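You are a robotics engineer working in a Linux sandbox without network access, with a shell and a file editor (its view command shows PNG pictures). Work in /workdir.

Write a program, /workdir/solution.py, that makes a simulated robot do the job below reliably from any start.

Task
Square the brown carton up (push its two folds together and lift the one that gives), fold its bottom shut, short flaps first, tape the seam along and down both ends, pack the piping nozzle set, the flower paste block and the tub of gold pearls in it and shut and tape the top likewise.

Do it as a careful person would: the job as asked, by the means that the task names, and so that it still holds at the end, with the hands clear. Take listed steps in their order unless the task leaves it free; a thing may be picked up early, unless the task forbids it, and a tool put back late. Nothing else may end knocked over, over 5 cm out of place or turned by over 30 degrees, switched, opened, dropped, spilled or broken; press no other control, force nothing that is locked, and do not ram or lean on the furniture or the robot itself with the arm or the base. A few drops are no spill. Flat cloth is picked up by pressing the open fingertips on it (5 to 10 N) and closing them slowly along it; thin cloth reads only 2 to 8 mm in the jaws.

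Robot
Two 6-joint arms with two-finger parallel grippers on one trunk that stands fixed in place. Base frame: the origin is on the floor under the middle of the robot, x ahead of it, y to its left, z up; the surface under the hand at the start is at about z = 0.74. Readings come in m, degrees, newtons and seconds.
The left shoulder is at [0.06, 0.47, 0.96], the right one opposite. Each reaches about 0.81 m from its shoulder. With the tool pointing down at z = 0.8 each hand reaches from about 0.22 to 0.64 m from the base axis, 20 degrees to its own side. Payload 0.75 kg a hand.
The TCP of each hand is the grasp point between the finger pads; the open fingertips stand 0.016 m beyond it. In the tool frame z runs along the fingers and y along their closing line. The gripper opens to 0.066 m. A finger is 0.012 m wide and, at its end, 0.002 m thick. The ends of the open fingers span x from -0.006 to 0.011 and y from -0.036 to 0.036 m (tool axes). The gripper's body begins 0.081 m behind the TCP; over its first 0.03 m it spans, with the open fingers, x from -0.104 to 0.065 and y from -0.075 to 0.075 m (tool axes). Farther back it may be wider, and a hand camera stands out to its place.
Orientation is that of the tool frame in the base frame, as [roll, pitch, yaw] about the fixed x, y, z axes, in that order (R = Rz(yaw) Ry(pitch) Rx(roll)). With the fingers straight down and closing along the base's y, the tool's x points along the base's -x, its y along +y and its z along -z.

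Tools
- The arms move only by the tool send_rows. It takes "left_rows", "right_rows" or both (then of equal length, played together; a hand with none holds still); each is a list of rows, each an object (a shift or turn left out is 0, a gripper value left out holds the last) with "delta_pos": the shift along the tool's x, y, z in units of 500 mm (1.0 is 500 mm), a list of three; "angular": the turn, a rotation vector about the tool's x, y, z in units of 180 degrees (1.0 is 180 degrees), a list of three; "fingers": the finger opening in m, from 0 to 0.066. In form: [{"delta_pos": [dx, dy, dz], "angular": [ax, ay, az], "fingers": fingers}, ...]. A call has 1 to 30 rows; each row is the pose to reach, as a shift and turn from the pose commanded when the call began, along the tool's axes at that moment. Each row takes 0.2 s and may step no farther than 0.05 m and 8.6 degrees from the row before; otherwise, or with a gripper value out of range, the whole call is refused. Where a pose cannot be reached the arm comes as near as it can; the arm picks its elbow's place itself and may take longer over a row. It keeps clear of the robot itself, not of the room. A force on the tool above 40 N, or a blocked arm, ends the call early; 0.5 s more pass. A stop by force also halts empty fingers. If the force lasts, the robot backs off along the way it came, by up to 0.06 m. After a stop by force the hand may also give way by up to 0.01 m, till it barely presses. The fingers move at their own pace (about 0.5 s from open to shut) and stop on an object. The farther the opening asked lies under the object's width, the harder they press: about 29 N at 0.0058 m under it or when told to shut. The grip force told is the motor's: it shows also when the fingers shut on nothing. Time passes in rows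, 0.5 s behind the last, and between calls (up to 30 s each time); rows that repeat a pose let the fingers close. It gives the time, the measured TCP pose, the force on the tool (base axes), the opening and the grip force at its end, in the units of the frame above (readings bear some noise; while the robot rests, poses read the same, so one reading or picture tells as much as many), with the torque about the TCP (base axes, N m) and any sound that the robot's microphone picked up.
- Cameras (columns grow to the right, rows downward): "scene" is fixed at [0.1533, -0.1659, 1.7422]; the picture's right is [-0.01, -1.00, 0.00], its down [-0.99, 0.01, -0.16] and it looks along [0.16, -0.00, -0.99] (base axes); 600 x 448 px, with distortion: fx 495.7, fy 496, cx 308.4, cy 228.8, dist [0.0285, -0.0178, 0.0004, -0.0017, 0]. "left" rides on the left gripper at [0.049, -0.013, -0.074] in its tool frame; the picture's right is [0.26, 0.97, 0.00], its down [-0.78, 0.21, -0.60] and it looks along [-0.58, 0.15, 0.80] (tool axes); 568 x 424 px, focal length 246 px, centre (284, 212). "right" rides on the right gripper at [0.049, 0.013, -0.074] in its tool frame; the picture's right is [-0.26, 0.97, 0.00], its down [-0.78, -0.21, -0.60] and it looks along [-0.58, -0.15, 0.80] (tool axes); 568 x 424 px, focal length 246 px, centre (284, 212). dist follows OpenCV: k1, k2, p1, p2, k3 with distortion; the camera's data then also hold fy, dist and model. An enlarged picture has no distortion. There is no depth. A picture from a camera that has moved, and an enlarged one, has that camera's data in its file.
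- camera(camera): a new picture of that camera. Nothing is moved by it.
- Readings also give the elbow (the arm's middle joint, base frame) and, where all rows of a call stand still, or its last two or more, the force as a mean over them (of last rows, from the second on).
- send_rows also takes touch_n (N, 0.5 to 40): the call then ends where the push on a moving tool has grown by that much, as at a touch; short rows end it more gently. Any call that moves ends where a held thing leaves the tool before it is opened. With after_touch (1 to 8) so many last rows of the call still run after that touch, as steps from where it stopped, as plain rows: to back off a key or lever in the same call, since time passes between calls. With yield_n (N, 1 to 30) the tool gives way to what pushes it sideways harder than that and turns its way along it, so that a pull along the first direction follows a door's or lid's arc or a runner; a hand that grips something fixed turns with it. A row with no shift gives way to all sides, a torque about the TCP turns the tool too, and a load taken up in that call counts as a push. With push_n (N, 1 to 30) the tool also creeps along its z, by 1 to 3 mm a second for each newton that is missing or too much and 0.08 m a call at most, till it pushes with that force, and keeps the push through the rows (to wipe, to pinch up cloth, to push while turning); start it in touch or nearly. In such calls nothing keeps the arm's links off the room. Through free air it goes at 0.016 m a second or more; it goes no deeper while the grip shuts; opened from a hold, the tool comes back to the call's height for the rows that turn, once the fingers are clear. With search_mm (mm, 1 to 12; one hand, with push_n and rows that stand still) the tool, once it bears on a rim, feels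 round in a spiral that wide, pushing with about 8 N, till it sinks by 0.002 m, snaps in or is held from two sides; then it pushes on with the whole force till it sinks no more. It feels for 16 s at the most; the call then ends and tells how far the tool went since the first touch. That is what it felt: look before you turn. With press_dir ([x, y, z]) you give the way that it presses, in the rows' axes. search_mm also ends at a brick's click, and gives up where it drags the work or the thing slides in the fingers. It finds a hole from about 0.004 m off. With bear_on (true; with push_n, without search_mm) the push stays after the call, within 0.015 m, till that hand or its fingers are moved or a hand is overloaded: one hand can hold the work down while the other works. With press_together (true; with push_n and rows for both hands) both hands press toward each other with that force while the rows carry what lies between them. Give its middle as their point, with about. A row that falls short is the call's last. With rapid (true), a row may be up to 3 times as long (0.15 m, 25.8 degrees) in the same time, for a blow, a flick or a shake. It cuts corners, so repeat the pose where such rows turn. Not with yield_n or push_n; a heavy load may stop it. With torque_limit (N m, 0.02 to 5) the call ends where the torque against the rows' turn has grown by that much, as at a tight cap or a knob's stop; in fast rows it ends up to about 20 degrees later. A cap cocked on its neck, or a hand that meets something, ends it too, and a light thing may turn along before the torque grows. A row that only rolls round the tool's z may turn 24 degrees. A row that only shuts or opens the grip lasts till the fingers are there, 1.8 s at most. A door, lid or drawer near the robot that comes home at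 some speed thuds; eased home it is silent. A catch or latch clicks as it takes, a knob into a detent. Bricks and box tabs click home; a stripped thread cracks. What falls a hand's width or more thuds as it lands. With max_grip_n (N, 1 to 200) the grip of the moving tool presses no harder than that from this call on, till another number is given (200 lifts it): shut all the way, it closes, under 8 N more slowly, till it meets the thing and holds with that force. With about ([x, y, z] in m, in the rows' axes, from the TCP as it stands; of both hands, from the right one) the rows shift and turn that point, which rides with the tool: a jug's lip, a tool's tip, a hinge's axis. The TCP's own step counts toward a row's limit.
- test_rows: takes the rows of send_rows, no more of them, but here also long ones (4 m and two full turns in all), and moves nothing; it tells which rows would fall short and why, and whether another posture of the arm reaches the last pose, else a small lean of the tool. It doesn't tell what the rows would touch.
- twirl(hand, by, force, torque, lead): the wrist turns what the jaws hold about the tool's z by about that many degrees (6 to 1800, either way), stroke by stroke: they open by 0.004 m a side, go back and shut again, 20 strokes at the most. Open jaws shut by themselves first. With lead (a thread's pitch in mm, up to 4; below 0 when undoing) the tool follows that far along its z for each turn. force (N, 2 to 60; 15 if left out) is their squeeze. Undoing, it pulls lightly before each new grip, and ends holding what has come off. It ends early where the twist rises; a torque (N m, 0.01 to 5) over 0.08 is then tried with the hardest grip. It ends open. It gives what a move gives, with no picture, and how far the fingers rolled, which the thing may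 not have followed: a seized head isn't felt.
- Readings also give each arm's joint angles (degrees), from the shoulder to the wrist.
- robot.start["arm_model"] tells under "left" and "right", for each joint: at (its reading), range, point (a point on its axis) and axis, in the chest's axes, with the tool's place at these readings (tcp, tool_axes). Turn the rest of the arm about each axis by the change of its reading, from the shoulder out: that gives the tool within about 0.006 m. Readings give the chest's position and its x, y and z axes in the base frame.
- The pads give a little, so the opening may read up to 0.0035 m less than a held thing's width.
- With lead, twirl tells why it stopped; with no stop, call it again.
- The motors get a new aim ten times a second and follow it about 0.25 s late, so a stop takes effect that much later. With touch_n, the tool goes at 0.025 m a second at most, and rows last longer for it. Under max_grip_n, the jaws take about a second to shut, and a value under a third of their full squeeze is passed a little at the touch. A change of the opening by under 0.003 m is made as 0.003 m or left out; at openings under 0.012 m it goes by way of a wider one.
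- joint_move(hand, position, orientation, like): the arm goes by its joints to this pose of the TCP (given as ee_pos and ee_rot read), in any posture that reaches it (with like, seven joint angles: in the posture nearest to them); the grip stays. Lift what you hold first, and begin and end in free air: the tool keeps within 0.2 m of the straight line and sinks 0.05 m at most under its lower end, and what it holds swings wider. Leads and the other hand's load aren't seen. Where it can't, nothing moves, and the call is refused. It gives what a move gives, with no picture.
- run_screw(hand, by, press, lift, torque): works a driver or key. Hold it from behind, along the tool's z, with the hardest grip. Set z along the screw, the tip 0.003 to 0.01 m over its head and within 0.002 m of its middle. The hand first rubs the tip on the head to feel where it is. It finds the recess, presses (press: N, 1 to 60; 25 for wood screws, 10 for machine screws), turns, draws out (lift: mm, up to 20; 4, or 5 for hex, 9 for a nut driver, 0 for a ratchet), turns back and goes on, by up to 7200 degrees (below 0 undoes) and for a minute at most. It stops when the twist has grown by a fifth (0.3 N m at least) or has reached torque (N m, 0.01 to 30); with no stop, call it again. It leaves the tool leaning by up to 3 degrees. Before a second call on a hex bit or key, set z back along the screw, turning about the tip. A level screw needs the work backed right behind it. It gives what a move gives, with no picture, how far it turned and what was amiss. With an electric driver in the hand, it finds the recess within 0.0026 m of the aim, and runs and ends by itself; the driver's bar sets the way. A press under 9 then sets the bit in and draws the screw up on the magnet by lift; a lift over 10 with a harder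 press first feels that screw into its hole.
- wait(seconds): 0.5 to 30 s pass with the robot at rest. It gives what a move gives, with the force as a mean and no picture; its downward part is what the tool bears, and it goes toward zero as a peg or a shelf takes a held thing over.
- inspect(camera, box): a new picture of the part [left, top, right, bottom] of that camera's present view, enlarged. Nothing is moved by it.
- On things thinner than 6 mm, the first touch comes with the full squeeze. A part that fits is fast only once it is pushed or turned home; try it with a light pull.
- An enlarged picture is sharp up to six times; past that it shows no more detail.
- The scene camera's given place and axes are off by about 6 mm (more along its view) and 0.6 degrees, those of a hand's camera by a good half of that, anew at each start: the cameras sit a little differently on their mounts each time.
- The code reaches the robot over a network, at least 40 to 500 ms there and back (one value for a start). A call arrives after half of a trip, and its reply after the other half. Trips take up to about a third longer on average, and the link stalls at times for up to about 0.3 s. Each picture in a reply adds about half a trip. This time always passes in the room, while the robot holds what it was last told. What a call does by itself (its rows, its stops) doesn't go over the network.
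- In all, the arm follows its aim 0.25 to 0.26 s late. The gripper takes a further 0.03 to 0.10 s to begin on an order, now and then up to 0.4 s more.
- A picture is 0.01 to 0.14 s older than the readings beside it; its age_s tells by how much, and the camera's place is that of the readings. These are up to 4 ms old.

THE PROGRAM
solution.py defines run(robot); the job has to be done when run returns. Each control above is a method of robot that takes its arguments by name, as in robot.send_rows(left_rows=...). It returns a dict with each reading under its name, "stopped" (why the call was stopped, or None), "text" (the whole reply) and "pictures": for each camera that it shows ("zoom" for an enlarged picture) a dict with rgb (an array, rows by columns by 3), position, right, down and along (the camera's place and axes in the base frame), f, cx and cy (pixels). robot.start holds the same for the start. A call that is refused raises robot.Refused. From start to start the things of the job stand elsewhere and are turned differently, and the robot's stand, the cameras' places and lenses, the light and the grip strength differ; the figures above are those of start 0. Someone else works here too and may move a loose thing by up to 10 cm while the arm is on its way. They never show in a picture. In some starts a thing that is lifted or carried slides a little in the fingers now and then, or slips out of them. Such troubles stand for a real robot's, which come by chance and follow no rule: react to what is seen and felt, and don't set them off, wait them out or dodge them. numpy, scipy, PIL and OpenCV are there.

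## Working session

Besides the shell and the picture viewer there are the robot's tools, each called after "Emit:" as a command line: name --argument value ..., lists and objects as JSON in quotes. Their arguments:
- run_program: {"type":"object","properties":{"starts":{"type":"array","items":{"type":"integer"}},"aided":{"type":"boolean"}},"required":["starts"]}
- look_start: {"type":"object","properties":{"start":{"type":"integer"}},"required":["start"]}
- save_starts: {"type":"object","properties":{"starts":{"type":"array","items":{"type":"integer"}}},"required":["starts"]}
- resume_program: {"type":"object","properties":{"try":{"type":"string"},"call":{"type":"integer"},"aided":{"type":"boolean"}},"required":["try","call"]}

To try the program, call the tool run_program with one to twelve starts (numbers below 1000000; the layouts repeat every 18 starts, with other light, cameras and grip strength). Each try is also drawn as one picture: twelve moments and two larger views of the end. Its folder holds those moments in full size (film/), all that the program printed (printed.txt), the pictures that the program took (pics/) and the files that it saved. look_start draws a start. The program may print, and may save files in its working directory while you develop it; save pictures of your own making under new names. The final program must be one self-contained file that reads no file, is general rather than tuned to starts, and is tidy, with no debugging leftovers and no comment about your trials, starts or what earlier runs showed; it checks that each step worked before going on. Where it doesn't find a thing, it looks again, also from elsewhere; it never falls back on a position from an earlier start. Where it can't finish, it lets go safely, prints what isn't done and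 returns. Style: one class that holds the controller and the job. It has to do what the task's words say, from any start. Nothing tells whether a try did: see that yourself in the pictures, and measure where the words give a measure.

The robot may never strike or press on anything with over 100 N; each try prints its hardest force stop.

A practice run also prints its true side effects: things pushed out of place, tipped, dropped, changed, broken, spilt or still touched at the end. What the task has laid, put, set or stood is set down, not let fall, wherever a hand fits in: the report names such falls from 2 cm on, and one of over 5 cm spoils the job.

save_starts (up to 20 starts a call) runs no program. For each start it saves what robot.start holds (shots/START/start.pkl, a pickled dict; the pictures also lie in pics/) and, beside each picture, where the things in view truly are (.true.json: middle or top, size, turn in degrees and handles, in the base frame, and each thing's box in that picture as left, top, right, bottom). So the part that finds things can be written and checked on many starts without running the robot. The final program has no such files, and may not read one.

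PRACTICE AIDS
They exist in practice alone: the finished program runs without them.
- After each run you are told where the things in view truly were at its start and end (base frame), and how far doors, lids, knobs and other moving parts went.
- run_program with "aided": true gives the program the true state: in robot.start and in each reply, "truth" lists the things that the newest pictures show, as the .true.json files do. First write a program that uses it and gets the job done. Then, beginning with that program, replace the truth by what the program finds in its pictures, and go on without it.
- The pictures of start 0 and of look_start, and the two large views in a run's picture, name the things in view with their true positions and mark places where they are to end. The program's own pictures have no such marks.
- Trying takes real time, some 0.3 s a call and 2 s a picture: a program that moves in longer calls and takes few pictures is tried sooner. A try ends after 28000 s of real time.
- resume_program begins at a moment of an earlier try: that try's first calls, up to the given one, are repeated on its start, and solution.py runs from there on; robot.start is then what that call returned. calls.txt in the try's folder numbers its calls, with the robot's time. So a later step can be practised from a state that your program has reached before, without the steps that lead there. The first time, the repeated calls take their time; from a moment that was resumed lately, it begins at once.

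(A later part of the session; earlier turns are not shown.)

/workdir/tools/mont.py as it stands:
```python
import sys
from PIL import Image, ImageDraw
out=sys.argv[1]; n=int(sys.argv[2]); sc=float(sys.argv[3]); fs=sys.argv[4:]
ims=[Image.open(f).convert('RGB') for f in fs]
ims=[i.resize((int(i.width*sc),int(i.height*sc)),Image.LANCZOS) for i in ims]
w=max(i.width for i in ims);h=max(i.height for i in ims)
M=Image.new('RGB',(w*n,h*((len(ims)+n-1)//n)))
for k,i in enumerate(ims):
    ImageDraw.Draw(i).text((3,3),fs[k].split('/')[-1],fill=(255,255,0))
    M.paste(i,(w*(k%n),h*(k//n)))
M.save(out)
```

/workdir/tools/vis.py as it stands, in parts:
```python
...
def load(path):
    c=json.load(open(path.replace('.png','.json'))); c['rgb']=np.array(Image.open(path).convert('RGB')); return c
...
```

View /workdir/out/m.png

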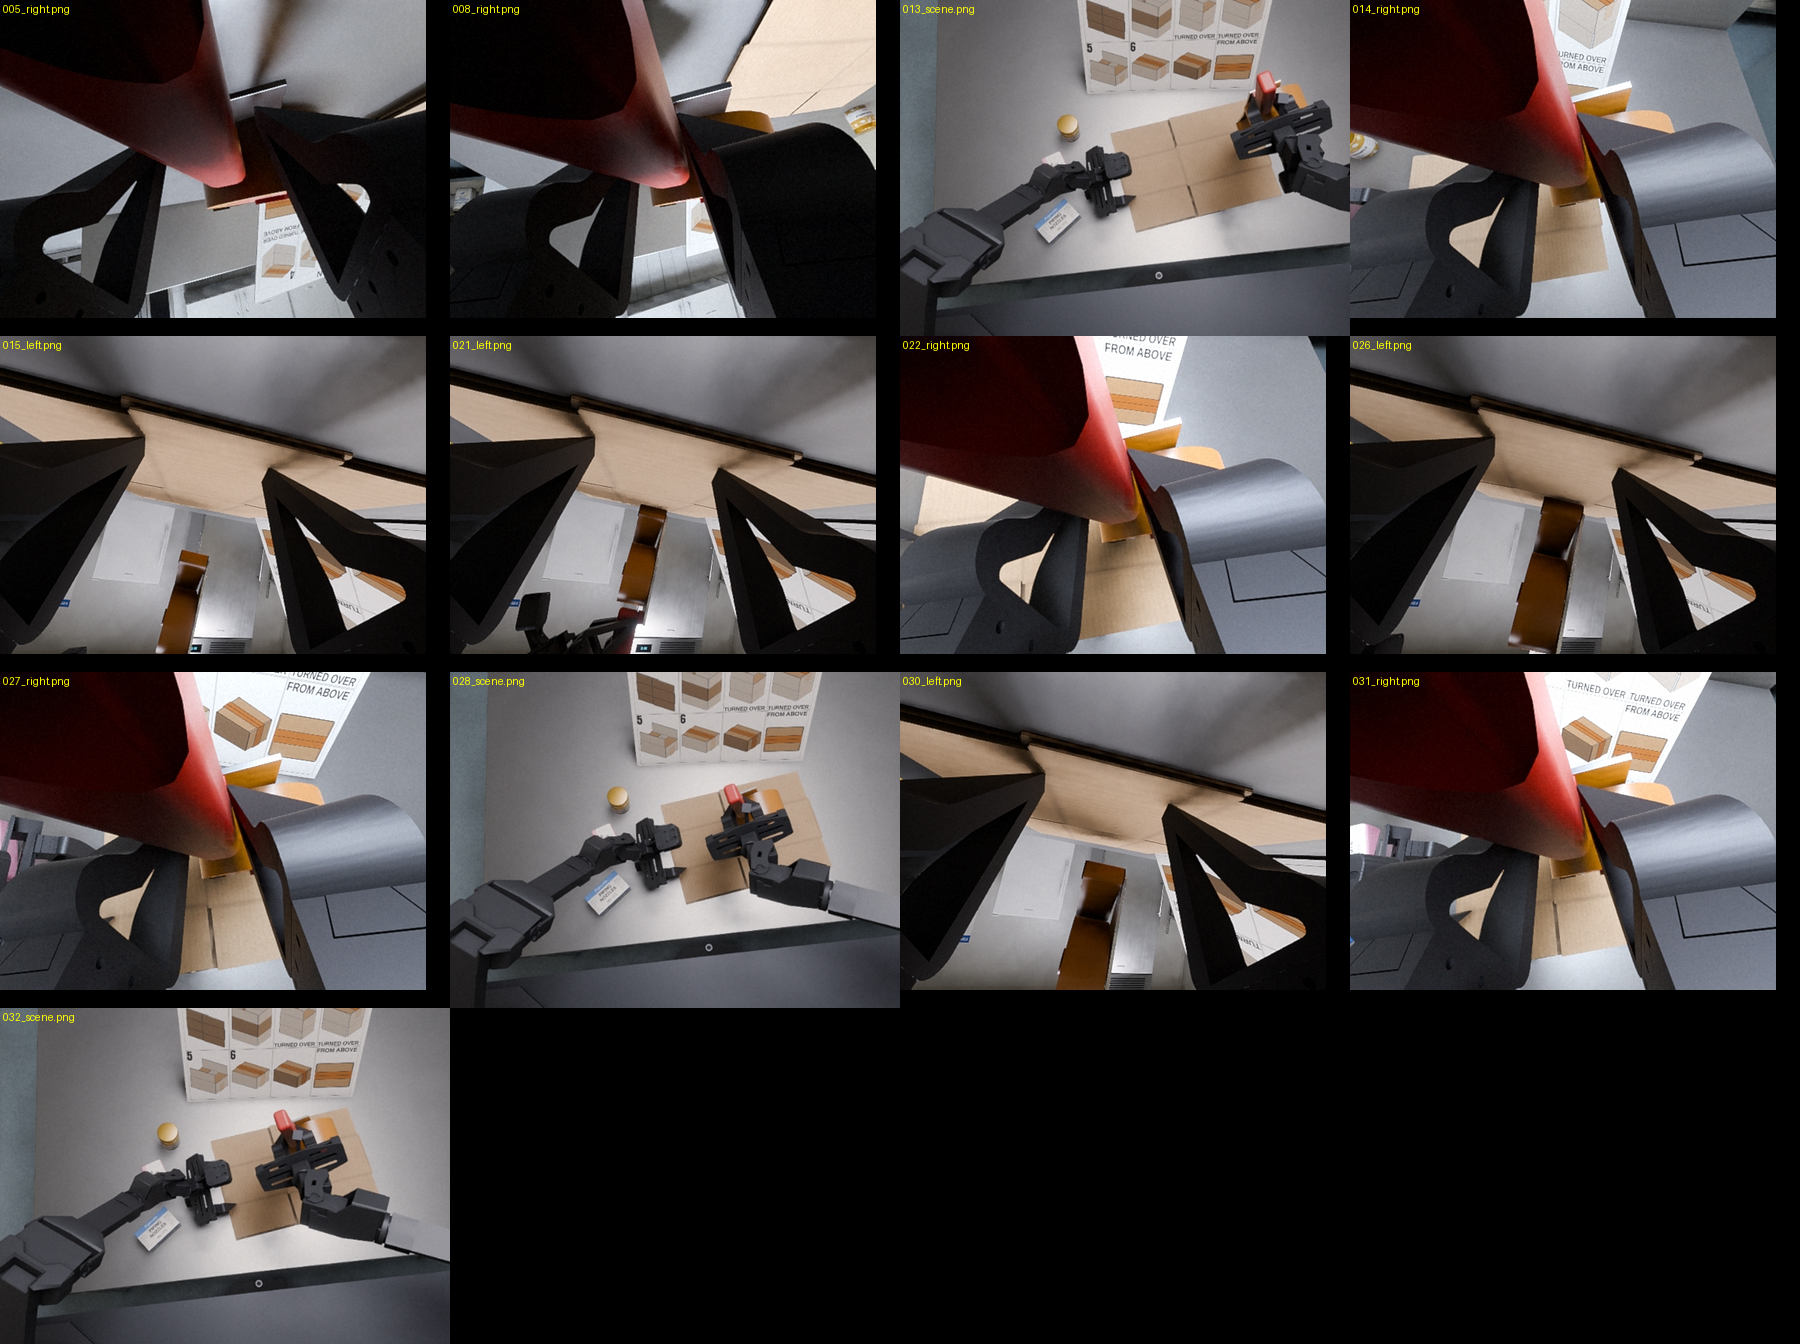

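```bash
cd /workdir; cat tools/dev.py; cat tools/kin.py; cat exp/gun.py; cat exp/e8.py; ls runs; cat tools/last.sh tools/mk.py
```

```text
import numpy as np, pickle, time, json
from scipy.spatial.transform import Rotation as Rot
np.set_printoptions(precision=4,suppress=True,linewidth=200)
X,Y,Z=np.eye(3)
def V(*a): return np.array(a,float)
def unit(v): v=np.array(v,float); return v/np.linalg.norm(v)
def rpy(a): return Rot.from_euler('xyz',a,degrees=True).as_matrix()
def rv(axis,deg): return Rot.from_rotvec(np.radians(deg)*unit(axis)).as_matrix()
def frame(z,x):
    z=unit(z); x=unit(np.array(x,float)-z*np.dot(x,z)); return np.column_stack([x,np.cross(z,x),z])
DOWN=np.diag([-1.,1,-1])
TIP=V(0.0025,0,0.016)
HANDS=('left','right')
class B:
    def __init__(s,robot,state=None):
        s.r=robot; s.last=robot.start; s.n=0; s.log=[]
        s.cmd={h:s.pose(h) for h in HANDS}; s.truth={}; s.mem={}
        if state: s.cmd=state['cmd']; s.n=state['n']; s.truth=state['truth']; s.mem=state['mem']
        s.eat(robot.start)
    def eat(s,r):
        for t in r.get('truth',[]) or []: s.truth[t['name'].replace('brown carton ','')]=t
        s.seen=[t['name'].replace('brown carton ','') for t in r.get('truth',[]) or []]
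    def call(s,name,**kw):
        r=getattr(s.r,name)(**kw); s.n+=1; s.eat(r)
        if 'left_ee_pos' in r:
            s.last=r; s.log.append((s.n,name,{h:s.cmd[h] for h in HANDS},{k:v for k,v in r.items() if k not in('pictures','text')}))
        return r
    def mark(s,name):
        pickle.dump(dict(cmd=s.cmd,n=s.n,truth=s.truth,mem=s.mem),open(f'state_{name}.pkl','wb')); print('MARK',name,s.n)
        pickle.dump(s.log,open('log.pkl','wb'))
    def pose(s,h): return np.array(s.last[h+'_ee_pos']),rpy(s.last[h+'_ee_rot'])
    def rows(s,h,path):
        p0,R0=s.cmd[h]; out=[]
        for p,R,f in path:
            d={'delta_pos':(R0.T@(p-p0)/0.5).tolist(),'angular':(Rot.from_matrix(R0.T@R).as_rotvec()/np.pi).tolist()}
            if f is not None: d['fingers']=float(f)
            out.append(d)
        return out
    def go(s,left=None,right=None,step=0.03,astep=7,hold=0,quiet=False,**kw):
        W={h:(w if isinstance(w,list) else [w]) for h,w in(('left',left),('right',right)) if w is not None}
        m=max(len(w) for w in W.values()); P={h:[] for h in W}; cur=dict(s.cmd)
        for i in range(m):
            seg={}; n=1
            for h,w in W.items():
                t=tuple(w[min(i,len(w)-1)])+(None,None); p0,R0=cur[h]
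                p=p0 if t[0] is None else np.array(t[0],float); R=R0 if t[1] is None else t[1]
                d=Rot.from_matrix(R0.T@R).as_rotvec(); seg[h]=(p0,R0,p,d,t[2]); cur[h]=(p,R)
                n=int(max(n,np.ceil(np.linalg.norm(p-p0)/step-1e-6),np.ceil(np.degrees(np.linalg.norm(d))/astep-1e-6)))
            for h,(p0,R0,p,d,f) in seg.items():
                P[h]+=[(p0+(p-p0)*k/n,R0@Rot.from_rotvec(d*k/n).as_matrix(),f) for k in range(1,n+1)]
        for h in P: P[h]+=[P[h][-1]]*hold
        ok=True
        for i in range(0,len(next(iter(P.values()))),30):
            a={h+'_rows':s.rows(h,P[h][i:i+30]) for h in P}
            for h in P: s.cmd[h]=P[h][i:i+30][-1][:2]
            r=s.call('send_rows',**a,**kw)
            extra=[l for l in r['text'].split('\n') if not l.startswith(('stops so far','stopped','clock','left_','right_','chest','left joints allow','right joints allow'))]
            if extra: print('  !!',s.n,extra)
            if r['stopped']:
                print('  STOP',r['stopped']); ok=False
                for h in P: s.cmd[h]=s.pose(h)
                break
        if not quiet:
            for h in P: s.rep(h)
        return ok
    def jm(s,h,p,R,like=None):
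        kw={} if like is None else {'like':like}
        s.cmd[h]=(np.array(p,float),R)
        s.call('joint_move',hand=h,position=list(map(float,p)),orientation=Rot.from_matrix(R).as_euler('xyz',degrees=True).tolist(),**kw); s.rep(h)
    def q(s,h): return np.radians(np.delete(s.last[h+'_joint angles'],2))
    def ff(s,h,t,F):
        q=ik(h,t[0],t[1],s.q(h)); q=q+jac(h,q)[:3].T@np.array(F,float)/KP
        return fk(h,q)[:2]+tuple(t[2:])
    def rep(s,h):
        p,R=s.pose(h); pc,Rc=s.cmd[h]
        print(f"{s.n} {h[0].upper()} p{np.round(p*1e3).astype(int)} e{np.round((p-pc)*1e3).astype(int)} a{np.round(np.degrees(Rot.from_matrix(R@Rc.T).as_rotvec()),1)} F{np.round(s.last[h+'_contact_force']).astype(int)} o{s.last[h+'_opening']*1e3:.1f} q{np.round(np.delete(s.last[h+'_joint angles'],2)).astype(int)}")
    def pic(s,cam='scene',box=None):
        if box is None: return s.call('camera',camera=cam)['pictures'][cam]
        return s.call('inspect',camera=cam,box=[int(b) for b in box])['pictures']['zoom']
    def zoom(s,p,half=0.2):
        c=s.mem.setdefault('scene',None) or {k:v for k,v in s.r.start['pictures']['scene'].items() if k!='rgb'}; s.mem['scene']=c
        d=np.array(p)-c['position']; z=d@c['along']; u=c['f']*(d@c['right'])/z+c['cx']; v=c['f']*(d@c['down'])/z+c['cy']; w=c['f']*half/z
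        return s.pic('scene',[max(0,u-w*4/3),max(0,v-w),min(599,u+w*4/3),min(447,v+w)])
    def tr(s):
        o=[]
        for k in s.seen:
            t=s.truth[k]
            if 'now' in t and (abs(t['now'])<0.5 or k in('back wall','right wall') and 'left wall' in s.seen): continue
            if 'now' in t: o.append(''.join(w[0] for w in k.split()).upper().replace('F','f',0)+('' if 'flap' in k else '')+f"={t['now']:.1f}")
            elif k in('brown carton','red tape gun'): o.append(f"{k[-6:]}{np.round(np.array(t['centre'])*1e3).astype(int)}y{t['yaw']:.0f}t{t['tilt']:.0f}")
        print('   T',' '.join(sorted(o)))
def tip(p,R,f=None): return (np.array(p,float)-R@TIP,R,f)
KP=V(70,265,227,40,37,8)
import numpy as np
from scipy.spatial.transform import Rotation as Rot
def _r(ax,a):
    c,s=np.cos(a),np.sin(a)
    return np.array([[c,-s,0],[s,c,0],[0,0,1]]) if ax=='z' else np.array([[c,0,s],[0,1,0],[-s,0,c]])
UP,OFF,FORE,HAND=0.30594,np.radians(11.31),0.3,0.1997
QLO=np.radians([-175,-104,2,-175,-105,-175]); QHI=np.radians([175,70,178,175,126,175])
def fk(h,q):
    """q: six angles (rad) as read. returns tcp, R, joint points, joint axes"""
    m=-1 if h=='left' else 1
    S=np.array([0.06,-0.47*m,0.96]); A=_r('z',m*q[0])
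    E=S+A@_r('y',q[1]+OFF)[:,2]*UP; B=A@_r('y',q[1]+q[2]); W=E+B[:,2]*FORE
    C=B@_r('z',m*q[3]); D=C@_r('y',q[4]); R=D@_r('z',m*q[5])
    return W+R[:,2]*HAND,R,np.array([S,S,E,W,W,W]),np.array([[0,0,m],A[:,1],A[:,1],m*B[:,2],C[:,1],m*D[:,2]])
def jac(h,q):
    p,R,P,A=fk(h,q); return np.vstack([np.cross(A,p-P).T,A.T])
def ik(h,p,R,near=None):
    m=-1 if h=='left' else 1
    w=np.asarray(p)-R[:,2]*HAND-np.array([0.06,-0.47*m,0.96]); r=np.hypot(w[0],w[1]); d=np.linalg.norm(w)
    if d>UP+FORE-1e-4: return None
    q0=m*np.arctan2(w[1],w[0]); a=np.arctan2(r,w[2])
    u=a-np.arccos((UP**2+d*d-FORE**2)/(2*UP*d)); f=a+np.arccos((FORE**2+d*d-UP**2)/(2*FORE*d))
    M=(_r('z',m*q0)@_r('y',f)).T@R; sols=[]
    for s in(1,-1):
        q4=s*np.arccos(np.clip(M[2,2],-1,1)); q3=np.arctan2(s*M[1,2],s*M[0,2]); q5=np.arctan2(s*M[2,1],-s*M[2,0])
        sols.append(np.array([q0,u-OFF,f-u+OFF,m*q3,q4,m*q5]))
    if near is None: return sols[0]
    for s in sols: s[[3,5]]+=2*np.pi*np.round((near-s)[[3,5]]/(2*np.pi))
    return min(sols,key=lambda s:np.abs(s-near).sum())
ROLLER=V(0.142,-0.053,0)
def grasp_T(beta,gx=-0.055,gz=-0.003):
    a=np.radians(beta); return V(gx,-0.017,gz),frame(V(np.sin(a),0,-np.cos(a)),V(-np.cos(a),0,-np.sin(a)))
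def gunR(t,al,n=-Z):
    a=np.radians(al); x=n*np.cos(a)+t*np.sin(a); y=n*np.sin(a)-t*np.cos(a); return np.column_stack([x,y,np.cross(x,y)])
def at_roller(p,Rg,G): return (p+Rg@(G[0]-ROLLER),Rg@G[1])
def pick_gun(b,G):
    t=b.truth['red tape gun']; c=V(*t['centre']); Rg=rv(Z,t['yaw']); p=c+Rg@G[0]; R=Rg@G[1]
    b.go(right=(p-0.08*R[:,2]+0.05*Z,R,0.05),quiet=True); b.go(right=[(p-0.05*R[:,2],R),(p-0.004*Z,R)],step=0.015)
    b.pic('right')
    b.go(right=(None,None,0.0),hold=5); b.tr()
    b.go(right=(p+0.15*Z,R),step=0.015); b.tr()
def geo(b):
    t=b.truth['brown carton']; a=np.radians(t['yaw']+180); c=V(*t['centre'][:2],0.74); u=V(np.cos(a),np.sin(a),0); return c,u,np.cross(u,Z)
ROLLER=V(0.142,-0.053,0)
def grasp_T(beta,gx=-0.055,gz=-0.003):
    a=np.radians(beta); return V(gx,-0.017,gz),frame(V(np.sin(a),0,-np.cos(a)),V(-np.cos(a),0,-np.sin(a)))
def gunR(t,al,n=-Z):
    a=np.radians(al); x=n*np.cos(a)+t*np.sin(a); y=n*np.sin(a)-t*np.cos(a); return np.column_stack([x,y,np.cross(x,y)])
def at_roller(p,Rg,G): return (p+Rg@(G[0]-ROLLER),Rg@G[1])
def pick_gun(b,G):
    t=b.truth['red tape gun']; c=V(*t['centre']); Rg=rv(Z,t['yaw']); p=c+Rg@G[0]; R=Rg@G[1]
    b.go(right=(p-0.08*R[:,2]+0.05*Z,R,0.05),quiet=True); b.go(right=[(p-0.05*R[:,2],R),(p-0.004*Z,R)],step=0.015)
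    b.pic('right')
    b.go(right=(None,None,0.0),hold=5); b.tr()
    b.go(right=(p+0.15*Z,R),step=0.015); b.tr()
def geo(b):
    t=b.truth['brown carton']; a=np.radians(t['yaw']+180); c=V(*t['centre'][:2],0.74); u=V(np.cos(a),np.sin(a),0); return c,u,np.cross(u,Z)
def run(robot):
    b=B(robot,STATE); c,u,v=geo(b); G=grasp_T(35)
    b.go(left=(V(0.35,0.25,0.95),DOWN,0.066),quiet=True)
    pick_gun(b,G); b.pic('right')
    top=c+0.012*Z; P=lambda s,h,al: at_roller(top+s*u+(0.012+h)*Z,gunR(u,al),G)
    RL=frame(-u-Z,u*0-Z)
    b.go(left=[tip(top+0.085*u-0.0*v+0.1*Z,RL),tip(top+0.085*u-0.0*v-0.012*Z,RL)],quiet=True)
    b.go(right=P(-0.2,0.08,-20)); b.pic(); b.pic('right'); b.pic('left'); b.tr(); print(b.truth['red tape gun'])
    b.mark('a')
    for h in(0.02,0.01,0.0,-0.01):
        b.go(right=P(-0.2,h,-20),step=0.005); b.tr()
    b.pic('left'); b.pic('right')
    b.go(right=P(-0.15,-0.01,-20),step=0.005); b.tr()
    b.go(right=P(-0.08,-0.01,-20),step=0.005); b.tr(); b.pic('left'); b.pic('right'); b.pic()
    b.mark('b')
    b.go(right=P(-0.08,0.05,-20),step=0.005); b.tr(); b.pic('left'); b.pic('right'); b.pic()
    b.mark('c')
002_start6
003_start6
004_start6
005_start15
006_start15
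007_start15
008_start15
009_start15
010_start15
011_start15
#!/bin/bash
# last.sh [ncols] [scale] : print log of the newest run and montage its pictures
cd /workdir; R=$(ls -d runs/* | tail -1); echo $R; head -c ${3:-5000} $R/printed.txt
python3 tools/mont.py out/m.png ${1:-3} ${2:-0.8} $(ls $R/pics/*.png | grep -v /000_)
import sys,base64
# mk.py exp.py [state.pkl]
src=open('/workdir/tools/kin.py').read()+open('/workdir/tools/dev.py').read()
st='None'
if len(sys.argv)>2: st='pickle.loads(__import__("base64").b64decode(%r))'%base64.b64encode(open(sys.argv[2],'rb').read())
src+='\nSTATE='+st+'\n'+open(sys.argv[1]).read()
open('/workdir/solution.py','w').write(src)
```

View /workdir/start0/pics/000_scene.png

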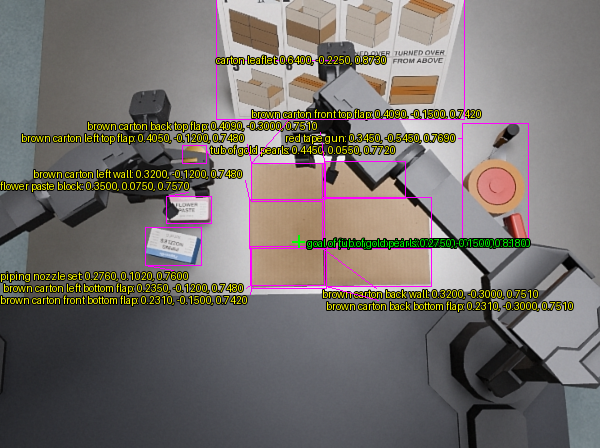

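```bash
cd /workdir; ls runs/*/ | head -80; ls runs/002_start6/pics runs/003_start6/pics; cat runs/011_start15/printed.txt | head -60; cat runs/011_start15/calls.txt
```

```text
runs/002_start6/:
calls.txt
film
film.png
pics
printed.txt
solution.py

runs/003_start6/:
calls.txt
film
film.png
pics
printed.txt
solution.py

runs/004_start6/:
calls.txt
film
film.png
log.pkl
pics
printed.txt
solution.py
state_a.pkl
state_b.pkl

runs/005_start15/:
calls.txt
film
film.png
log.pkl
pics
printed.txt
solution.py
state_a.pkl
state_b.pkl

runs/006_start15/:
calls.txt
film
film.png
log.pkl
pics
printed.txt
solution.py
state_a.pkl
state_b.pkl

runs/007_start15/:
calls.txt
film
film.png
log.pkl
pics
printed.txt
solution.py
state_a.pkl
state_b.pkl

runs/008_start15/:
calls.txt
film
film.png
log.pkl
pics
printed.txt
solution.py
state_a.pkl
state_b.pkl
state_c.pkl

runs/009_start15/:
calls.txt
film
film.png
log.pkl
pics
printed.txt
solution.py
runs/002_start6/pics:
000_left.json
000_left.png
000_right.json
000_right.png
000_scene.json
000_scene.png
001_zoom.json
001_zoom.png
002_zoom.json
002_zoom.png
003_zoom.json
003_zoom.png
004_zoom.json
004_zoom.png
005_zoom.json
005_zoom.png
006_zoom.json
006_zoom.png
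007_zoom.json
007_zoom.png
008_zoom.json
008_zoom.png

runs/003_start6/pics:
000_left.json
000_left.png
000_right.json
000_right.png
000_scene.json
000_scene.png
003_scene.json
003_scene.png
005_right.json
005_right.png
006_zoom.json
006_zoom.png
008_right.json
008_right.png
009_zoom.json
009_zoom.png
013_scene.json
013_scene.png
014_zoom.json
014_zoom.png
015_right.json
015_right.png
017_zoom.json
017_zoom.png
018_right.json
018_right.png
3 R p[ 377 -404  763] e[-2  3  1] a[ 0.9  0.3 -0.2] F[-3  0  4] o50.0 q[   4   20  149  150   26 -169]
5 R p[ 377 -403  763] e[-1  4  1] a[0.6 0.1 0.6] F[-3 -1  2] o21.8 q[   4   20  149  150   26 -170]
   T LW=2.0 carton[429   9 742]y-82t0 pe gun[ 422 -370  769]y26t0
6 R p[ 372 -404  905] e[ -7   3 -11] a[0.6 1.8 0.7] F[  2   1 -10] o21.8 q[  4 -14 144  36  22 -52]
   T LW=2.0 carton[429   9 742]y-82t0 pe gun[ 403 -367  901]y27t8
9 R p[ 452 -158 1036] e[-3 -2 -5] a[ 0.4  0.5 -0.2] F[-4 -6 -5] o21.8 q[ 55  11  98 118 -56  68]
   T LW=2.0 carton[436   3 742]y-82t0 pe gun[ 466 -181 1002]y-68t93
{'name': 'red tape gun', 'centre': [0.466, -0.181, 1.002], 'size': [0.307, 0.125, 0.058], 'yaw': -68.0, 'tilt': 93, 'foot_top_z': [0.835, 1.168], 'handles': [[0.453, -0.138, 1.086]]}
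MARK a 12
13 R p[ 454 -157  982] e[-1 -1  0] a[ 1.1  0.5 -0.6] F[-1  0 -1] o21.8 q[ 55  15 103 111 -52  79]
   T LW=2.0 carton[436   3 742]y-82t0 pe gun[ 467 -180  945]y-69t93
14 R p[ 455 -156  972] e[ 0 -1  1] a[ 1.1  0.4 -0.7] F[ 0  0 -1] o21.8 q[ 55  16 104 110 -51  81]
   T LW=2.0 carton[436   2 742]y-82t0 pe gun[ 467 -179  936]y-69t93
15 R p[ 455 -156  963] e[-1 -1  1] a[ 1.1  0.4 -0.7] F[ 0  1 -2] o21.8 q[ 55  17 104 109 -51  83]
   T LW=2.0 carton[436   2 742]y-82t0 pe gun[ 467 -179  926]y-69t93
16 R p[ 455 -157  953] e[-1 -1  1] a[ 1.1  0.4 -0.7] F[ 0  0 -1] o21.8 q[ 55  18 105 108 -50  85]
   T LW=2.0 carton[436   2 742]y-82t0 pe gun[ 467 -180  915]y-70t93
19 R p[ 448 -109  952] e[ 0 -3  0] a[ 0.4  0.2 -0.3] F[-3 -5 -1] o21.8 q[ 60  24  96 111 -55  82]
   T LW=2.0 carton[436   2 742]y-82t0 pe gun[ 461 -132  915]y-69t93
20 R p[438 -39 950] e[ 0 -3 -1] a[ 0.3  0.2 -0.4] F[-3 -8 -2] o21.8 q[ 65  34  78 116 -62  76]
   T LW=2.0 carton[436   2 742]y-82t0 pe gun[452 -62 915]y-69t93
MARK b 23
24 R p[437 -37 986] e[ -1   0 -25] a[-1.3  1.3 -0.5] F[ 2  2 -9] o21.8 q[ 65  33  73 120 -66  68]
   T LW=2.0 carton[436   2 742]y-82t0 pe gun[451 -61 952]y-73t92
MARK c 27
1 1.4 s send_rows
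2 4.4 s send_rows
3 7.0 s send_rows
4 7.1 s camera
5 9.1 s send_rows
6 11.9 s send_rows
7 12.0 s camera
8 16.2 s send_rows
9 22.3 s send_rows
10 22.4 s camera
11 22.5 s camera
12 22.7 s camera
13 25.7 s send_rows
14 26.7 s send_rows
15 27.7 s send_rows
16 28.7 s send_rows
17 28.8 s camera
18 28.9 s camera
19 31.6 s send_rows
20 35.0 s send_rows
21 35.1 s camera
22 35.2 s camera
23 35.4 s camera
24 38.4 s send_rows
25 38.5 s camera
26 38.6 s camera
27 38.8 s camera
```

```bash
cd /workdir; python3 -c "
import json
d=json.load(open('shots/15/pics/000_scene.true.json')) if __import__('os').path.exists('shots/15/pics/000_scene.true.json') else None
print(json.dumps(d,indent=0)[:200])
for t in (d if isinstance(d,list) else d.get('things',[])): print(t)
"; ls shots/15 shots/15/pics
```

```text
{
"time_s": 0.0,
"things": [
{
"name": "brown carton",
"centre": [
0.429,
0.009,
0.742
],
"size": [
0.21,
0.101,
0.004
],
"yaw": -82.0,
"tilt": 0,
"foot_top_z": [
0.74,
0.743
]
},
{
"name": "piping no
{'name': 'brown carton', 'centre': [0.429, 0.009, 0.742], 'size': [0.21, 0.101, 0.004], 'yaw': -82.0, 'tilt': 0, 'foot_top_z': [0.74, 0.743]}
{'name': 'piping nozzle set', 'centre': [0.338, 0.259, 0.76], 'size': [0.09, 0.052, 0.04], 'yaw': -52.0, 'tilt': 0, 'foot_top_z': [0.74, 0.78], 'box': [178, 265, 241, 326]}
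{'name': 'brown carton inside', 'top': [0.385, 0.002, 0.818], 'size': [0.198, 0.138], 'yaw': -82.0}
{'name': 'flower paste block', 'centre': [0.457, 0.253, 0.757], 'size': [0.085, 0.05, 0.034], 'yaw': 19.0, 'tilt': 0, 'foot_top_z': [0.74, 0.774], 'box': [188, 202, 233, 257]}
{'name': 'tub of gold pearls', 'centre': [0.557, 0.218, 0.772], 'size': [0.048, 0.048, 0.064], 'yaw': -65.0, 'tilt': 0, 'foot_top_z': [0.74, 0.804], 'box': [210, 153, 241, 190]}
{'name': 'brown carton back bottom flap', 'centre': [0.363, -0.153, 0.751], 'handles': [[0.338, -0.191, 0.751]], 'moves': 'turns', 'axis': [0.15, -0.99, 0.0], 'pivot': [0.401, -0.147, 0.751], 'now': 0.0, 'shut_open': [90.0, 0.0], 'box': [383, 230, 507, 293]}
{'name': 'brown carton back wall', 'centre': [0.451, -0.14, 0.751], 'moves': 'turns', 'axis': [-0.99, -0.15, 0.0], 'pivot': [0.466, -0.243, 0.749], 'now': 178.0, 'shut_open': [90.0, 0.0], 'box': [365, 177, 461, 253]}
{'name': 'brown carton front bottom flap', 'centre': [0.341, -0.004, 0.742], 'handles': [[0.307, 0.025, 0.742]], 'moves': 'turns', 'axis': [-0.15, 0.99, 0.0], 'pivot': [0.379, 0.001, 0.742], 'now': 0.0, 'shut_open': [90.0, 0.0], 'box': [301, 252, 424, 315]}
{'name': 'brown carton left bottom flap', 'centre': [0.34, 0.026, 0.748], 'handles': [[0.314, -0.002, 0.749]], 'moves': 'turns', 'axis': [0.15, -0.99, 0.03], 'pivot': [0.378, 0.032, 0.748], 'now': 0.0, 'shut_open': [90.0, 0.0], 'box': [300, 250, 392, 312]}
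{'name': 'brown carton left wall', 'centre': [0.424, 0.038, 0.748], 'moves': 'turns', 'axis': [-0.99, -0.15, 0.0], 'pivot': [0.435, -0.036, 0.749], 'now': 2.0, 'shut_open': [90.0, 0.0], 'box': [286, 201, 380, 272]}
{'name': 'brown carton back top flap', 'centre': [0.539, -0.127, 0.751], 'handles': [[0.568, -0.122, 0.751]], 'moves': 'turns', 'axis': [-0.15, 0.99, 0.0], 'pivot': [0.501, -0.132, 0.751], 'now': 0.0, 'shut_open': [90.0, 0.0], 'box': [356, 140, 460, 198]}
{'name': 'brown carton front top flap', 'centre': [0.517, 0.022, 0.742], 'handles': [[0.546, 0.026, 0.742]], 'moves': 'turns', 'axis': [0.15, -0.99, 0.0], 'pivot': [0.479, 0.016, 0.742], 'now': 0.0, 'shut_open': [90.0, 0.0], 'box': [277, 163, 366, 210]}
{'name': 'brown carton left top flap', 'centre': [0.508, 0.051, 0.748], 'handles': [[0.538, 0.055, 0.748]], 'moves': 'turns', 'axis': [-0.15, 0.99, -0.03], 'pivot': [0.471, 0.045, 0.748], 'now': 0.0, 'shut_open': [90.0, 0.0], 'box': [277, 164, 364, 221]}
{'name': 'red tape gun', 'centre': [0.421, -0.368, 0.769], 'size': [0.307, 0.125, 0.058], 'yaw': 25.0, 'tilt': 0, 'foot_top_z': [0.74, 0.798], 'handles': [[0.343, -0.423, 0.769]], 'box': [524, 121, 616, 281]}
{'name': 'carton leaflet', 'centre': [0.738, -0.047, 0.873], 'size': [0.42, 0.193, 0.265], 'yaw': -94.0, 'tilt': 0, 'foot_top_z': [0.74, 1.005], 'box': [236, -1, 496, 125]}
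shots/15:
pics
start.pkl

shots/15/pics:
000_left.json
000_left.png
000_left.true.json
000_right.json
000_right.png
000_right.true.json
000_scene.json
000_scene.png
000_scene.true.json
```

```bash
cd /workdir; python3 tools/mont.py out/m.png 2 1.0 runs/002_start6/pics/00[1-4]_zoom.png
```

```text
(no output)
```

View /workdir/out/m.png

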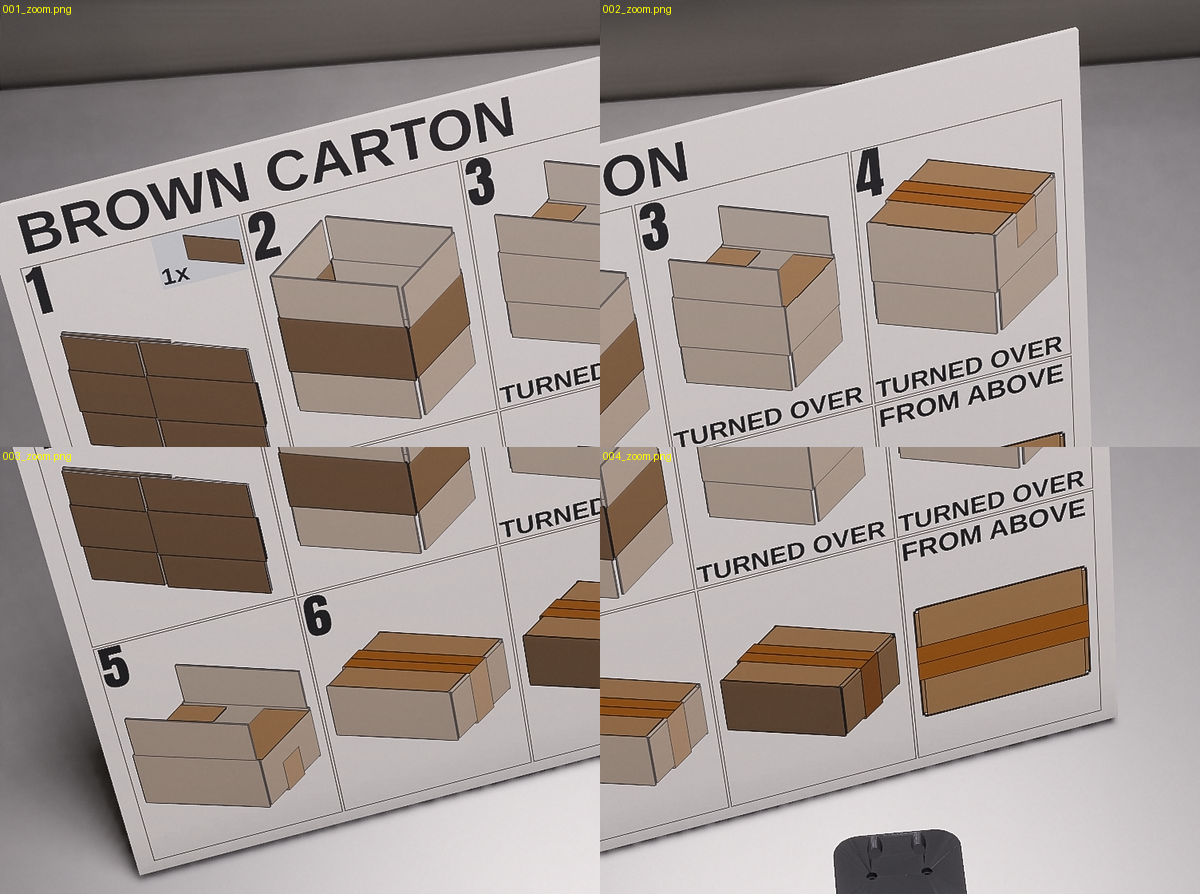

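```bash
cd /workdir; ls runs/011_start15/pics/*.png; python3 tools/mont.py out/m.png 2 1.0 runs/011_start15/pics/004_right.png runs/011_start15/pics/017_left.png runs/011_start15/pics/023_scene.png runs/011_start15/pics/018_right.png; ls runs/010_start15/pics/*.png runs/003_start6/pics/*.png
```

```text
runs/011_start15/pics/000_left.png
runs/011_start15/pics/000_right.png
runs/011_start15/pics/000_scene.png
runs/011_start15/pics/005_right.png
runs/011_start15/pics/008_right.png
runs/011_start15/pics/013_scene.png
runs/011_start15/pics/014_right.png
runs/011_start15/pics/015_left.png
runs/011_start15/pics/021_left.png
runs/011_start15/pics/022_right.png
runs/011_start15/pics/026_left.png
runs/011_start15/pics/027_right.png
runs/011_start15/pics/028_scene.png
runs/011_start15/pics/030_left.png
runs/011_start15/pics/031_right.png
runs/011_start15/pics/032_scene.png
runs/003_start6/pics/000_left.png
runs/003_start6/pics/000_right.png
runs/003_start6/pics/000_scene.png
runs/003_start6/pics/003_scene.png
runs/003_start6/pics/005_right.png
runs/003_start6/pics/006_zoom.png
runs/003_start6/pics/008_right.png
runs/003_start6/pics/009_zoom.png
runs/003_start6/pics/013_scene.png
runs/003_start6/pics/014_zoom.png
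runs/003_start6/pics/015_right.png
runs/003_start6/pics/017_zoom.png
runs/003_start6/pics/018_right.png
runs/010_start15/pics/062_scene.png
runs/010_start15/pics/064_left.png
runs/010_start15/pics/068_left.png
runs/010_start15/pics/071_left.png
runs/010_start15/pics/072_scene.png
runs/010_start15/pics/075_left.png
runs/010_start15/pics/078_scene.png
runs/010_start15/pics/081_scene.pngTraceback (most recent call last):
  File "/workdir/tools/mont.py", line 4, in <module>
    ims=[Image.open(f).convert('RGB') for f in fs]
         ~~~~~~~~~~^^^
    fp = builtins.open(filename, "rb")
FileNotFoundError: [Errno 2] No such file or directory: 'runs/011_start15/pics/004_right.png'
```

View /workdir/out/m.png

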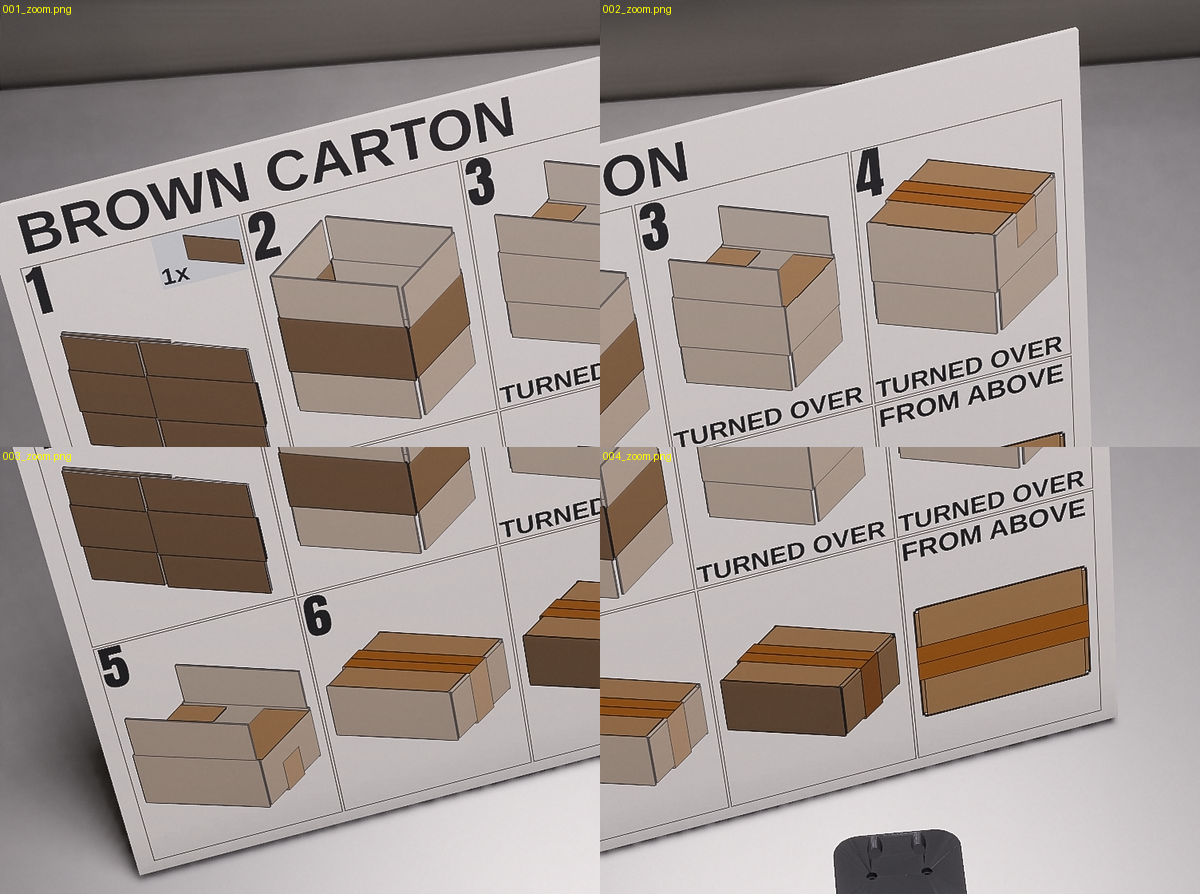

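```bash
cd /workdir; python3 tools/mont.py out/m.png 2 1.0 runs/003_start6/pics/006_zoom.png runs/011_start15/pics/021_left.png runs/011_start15/pics/028_scene.png runs/003_start6/pics/009_zoom.png
```

```text
(no output)
```

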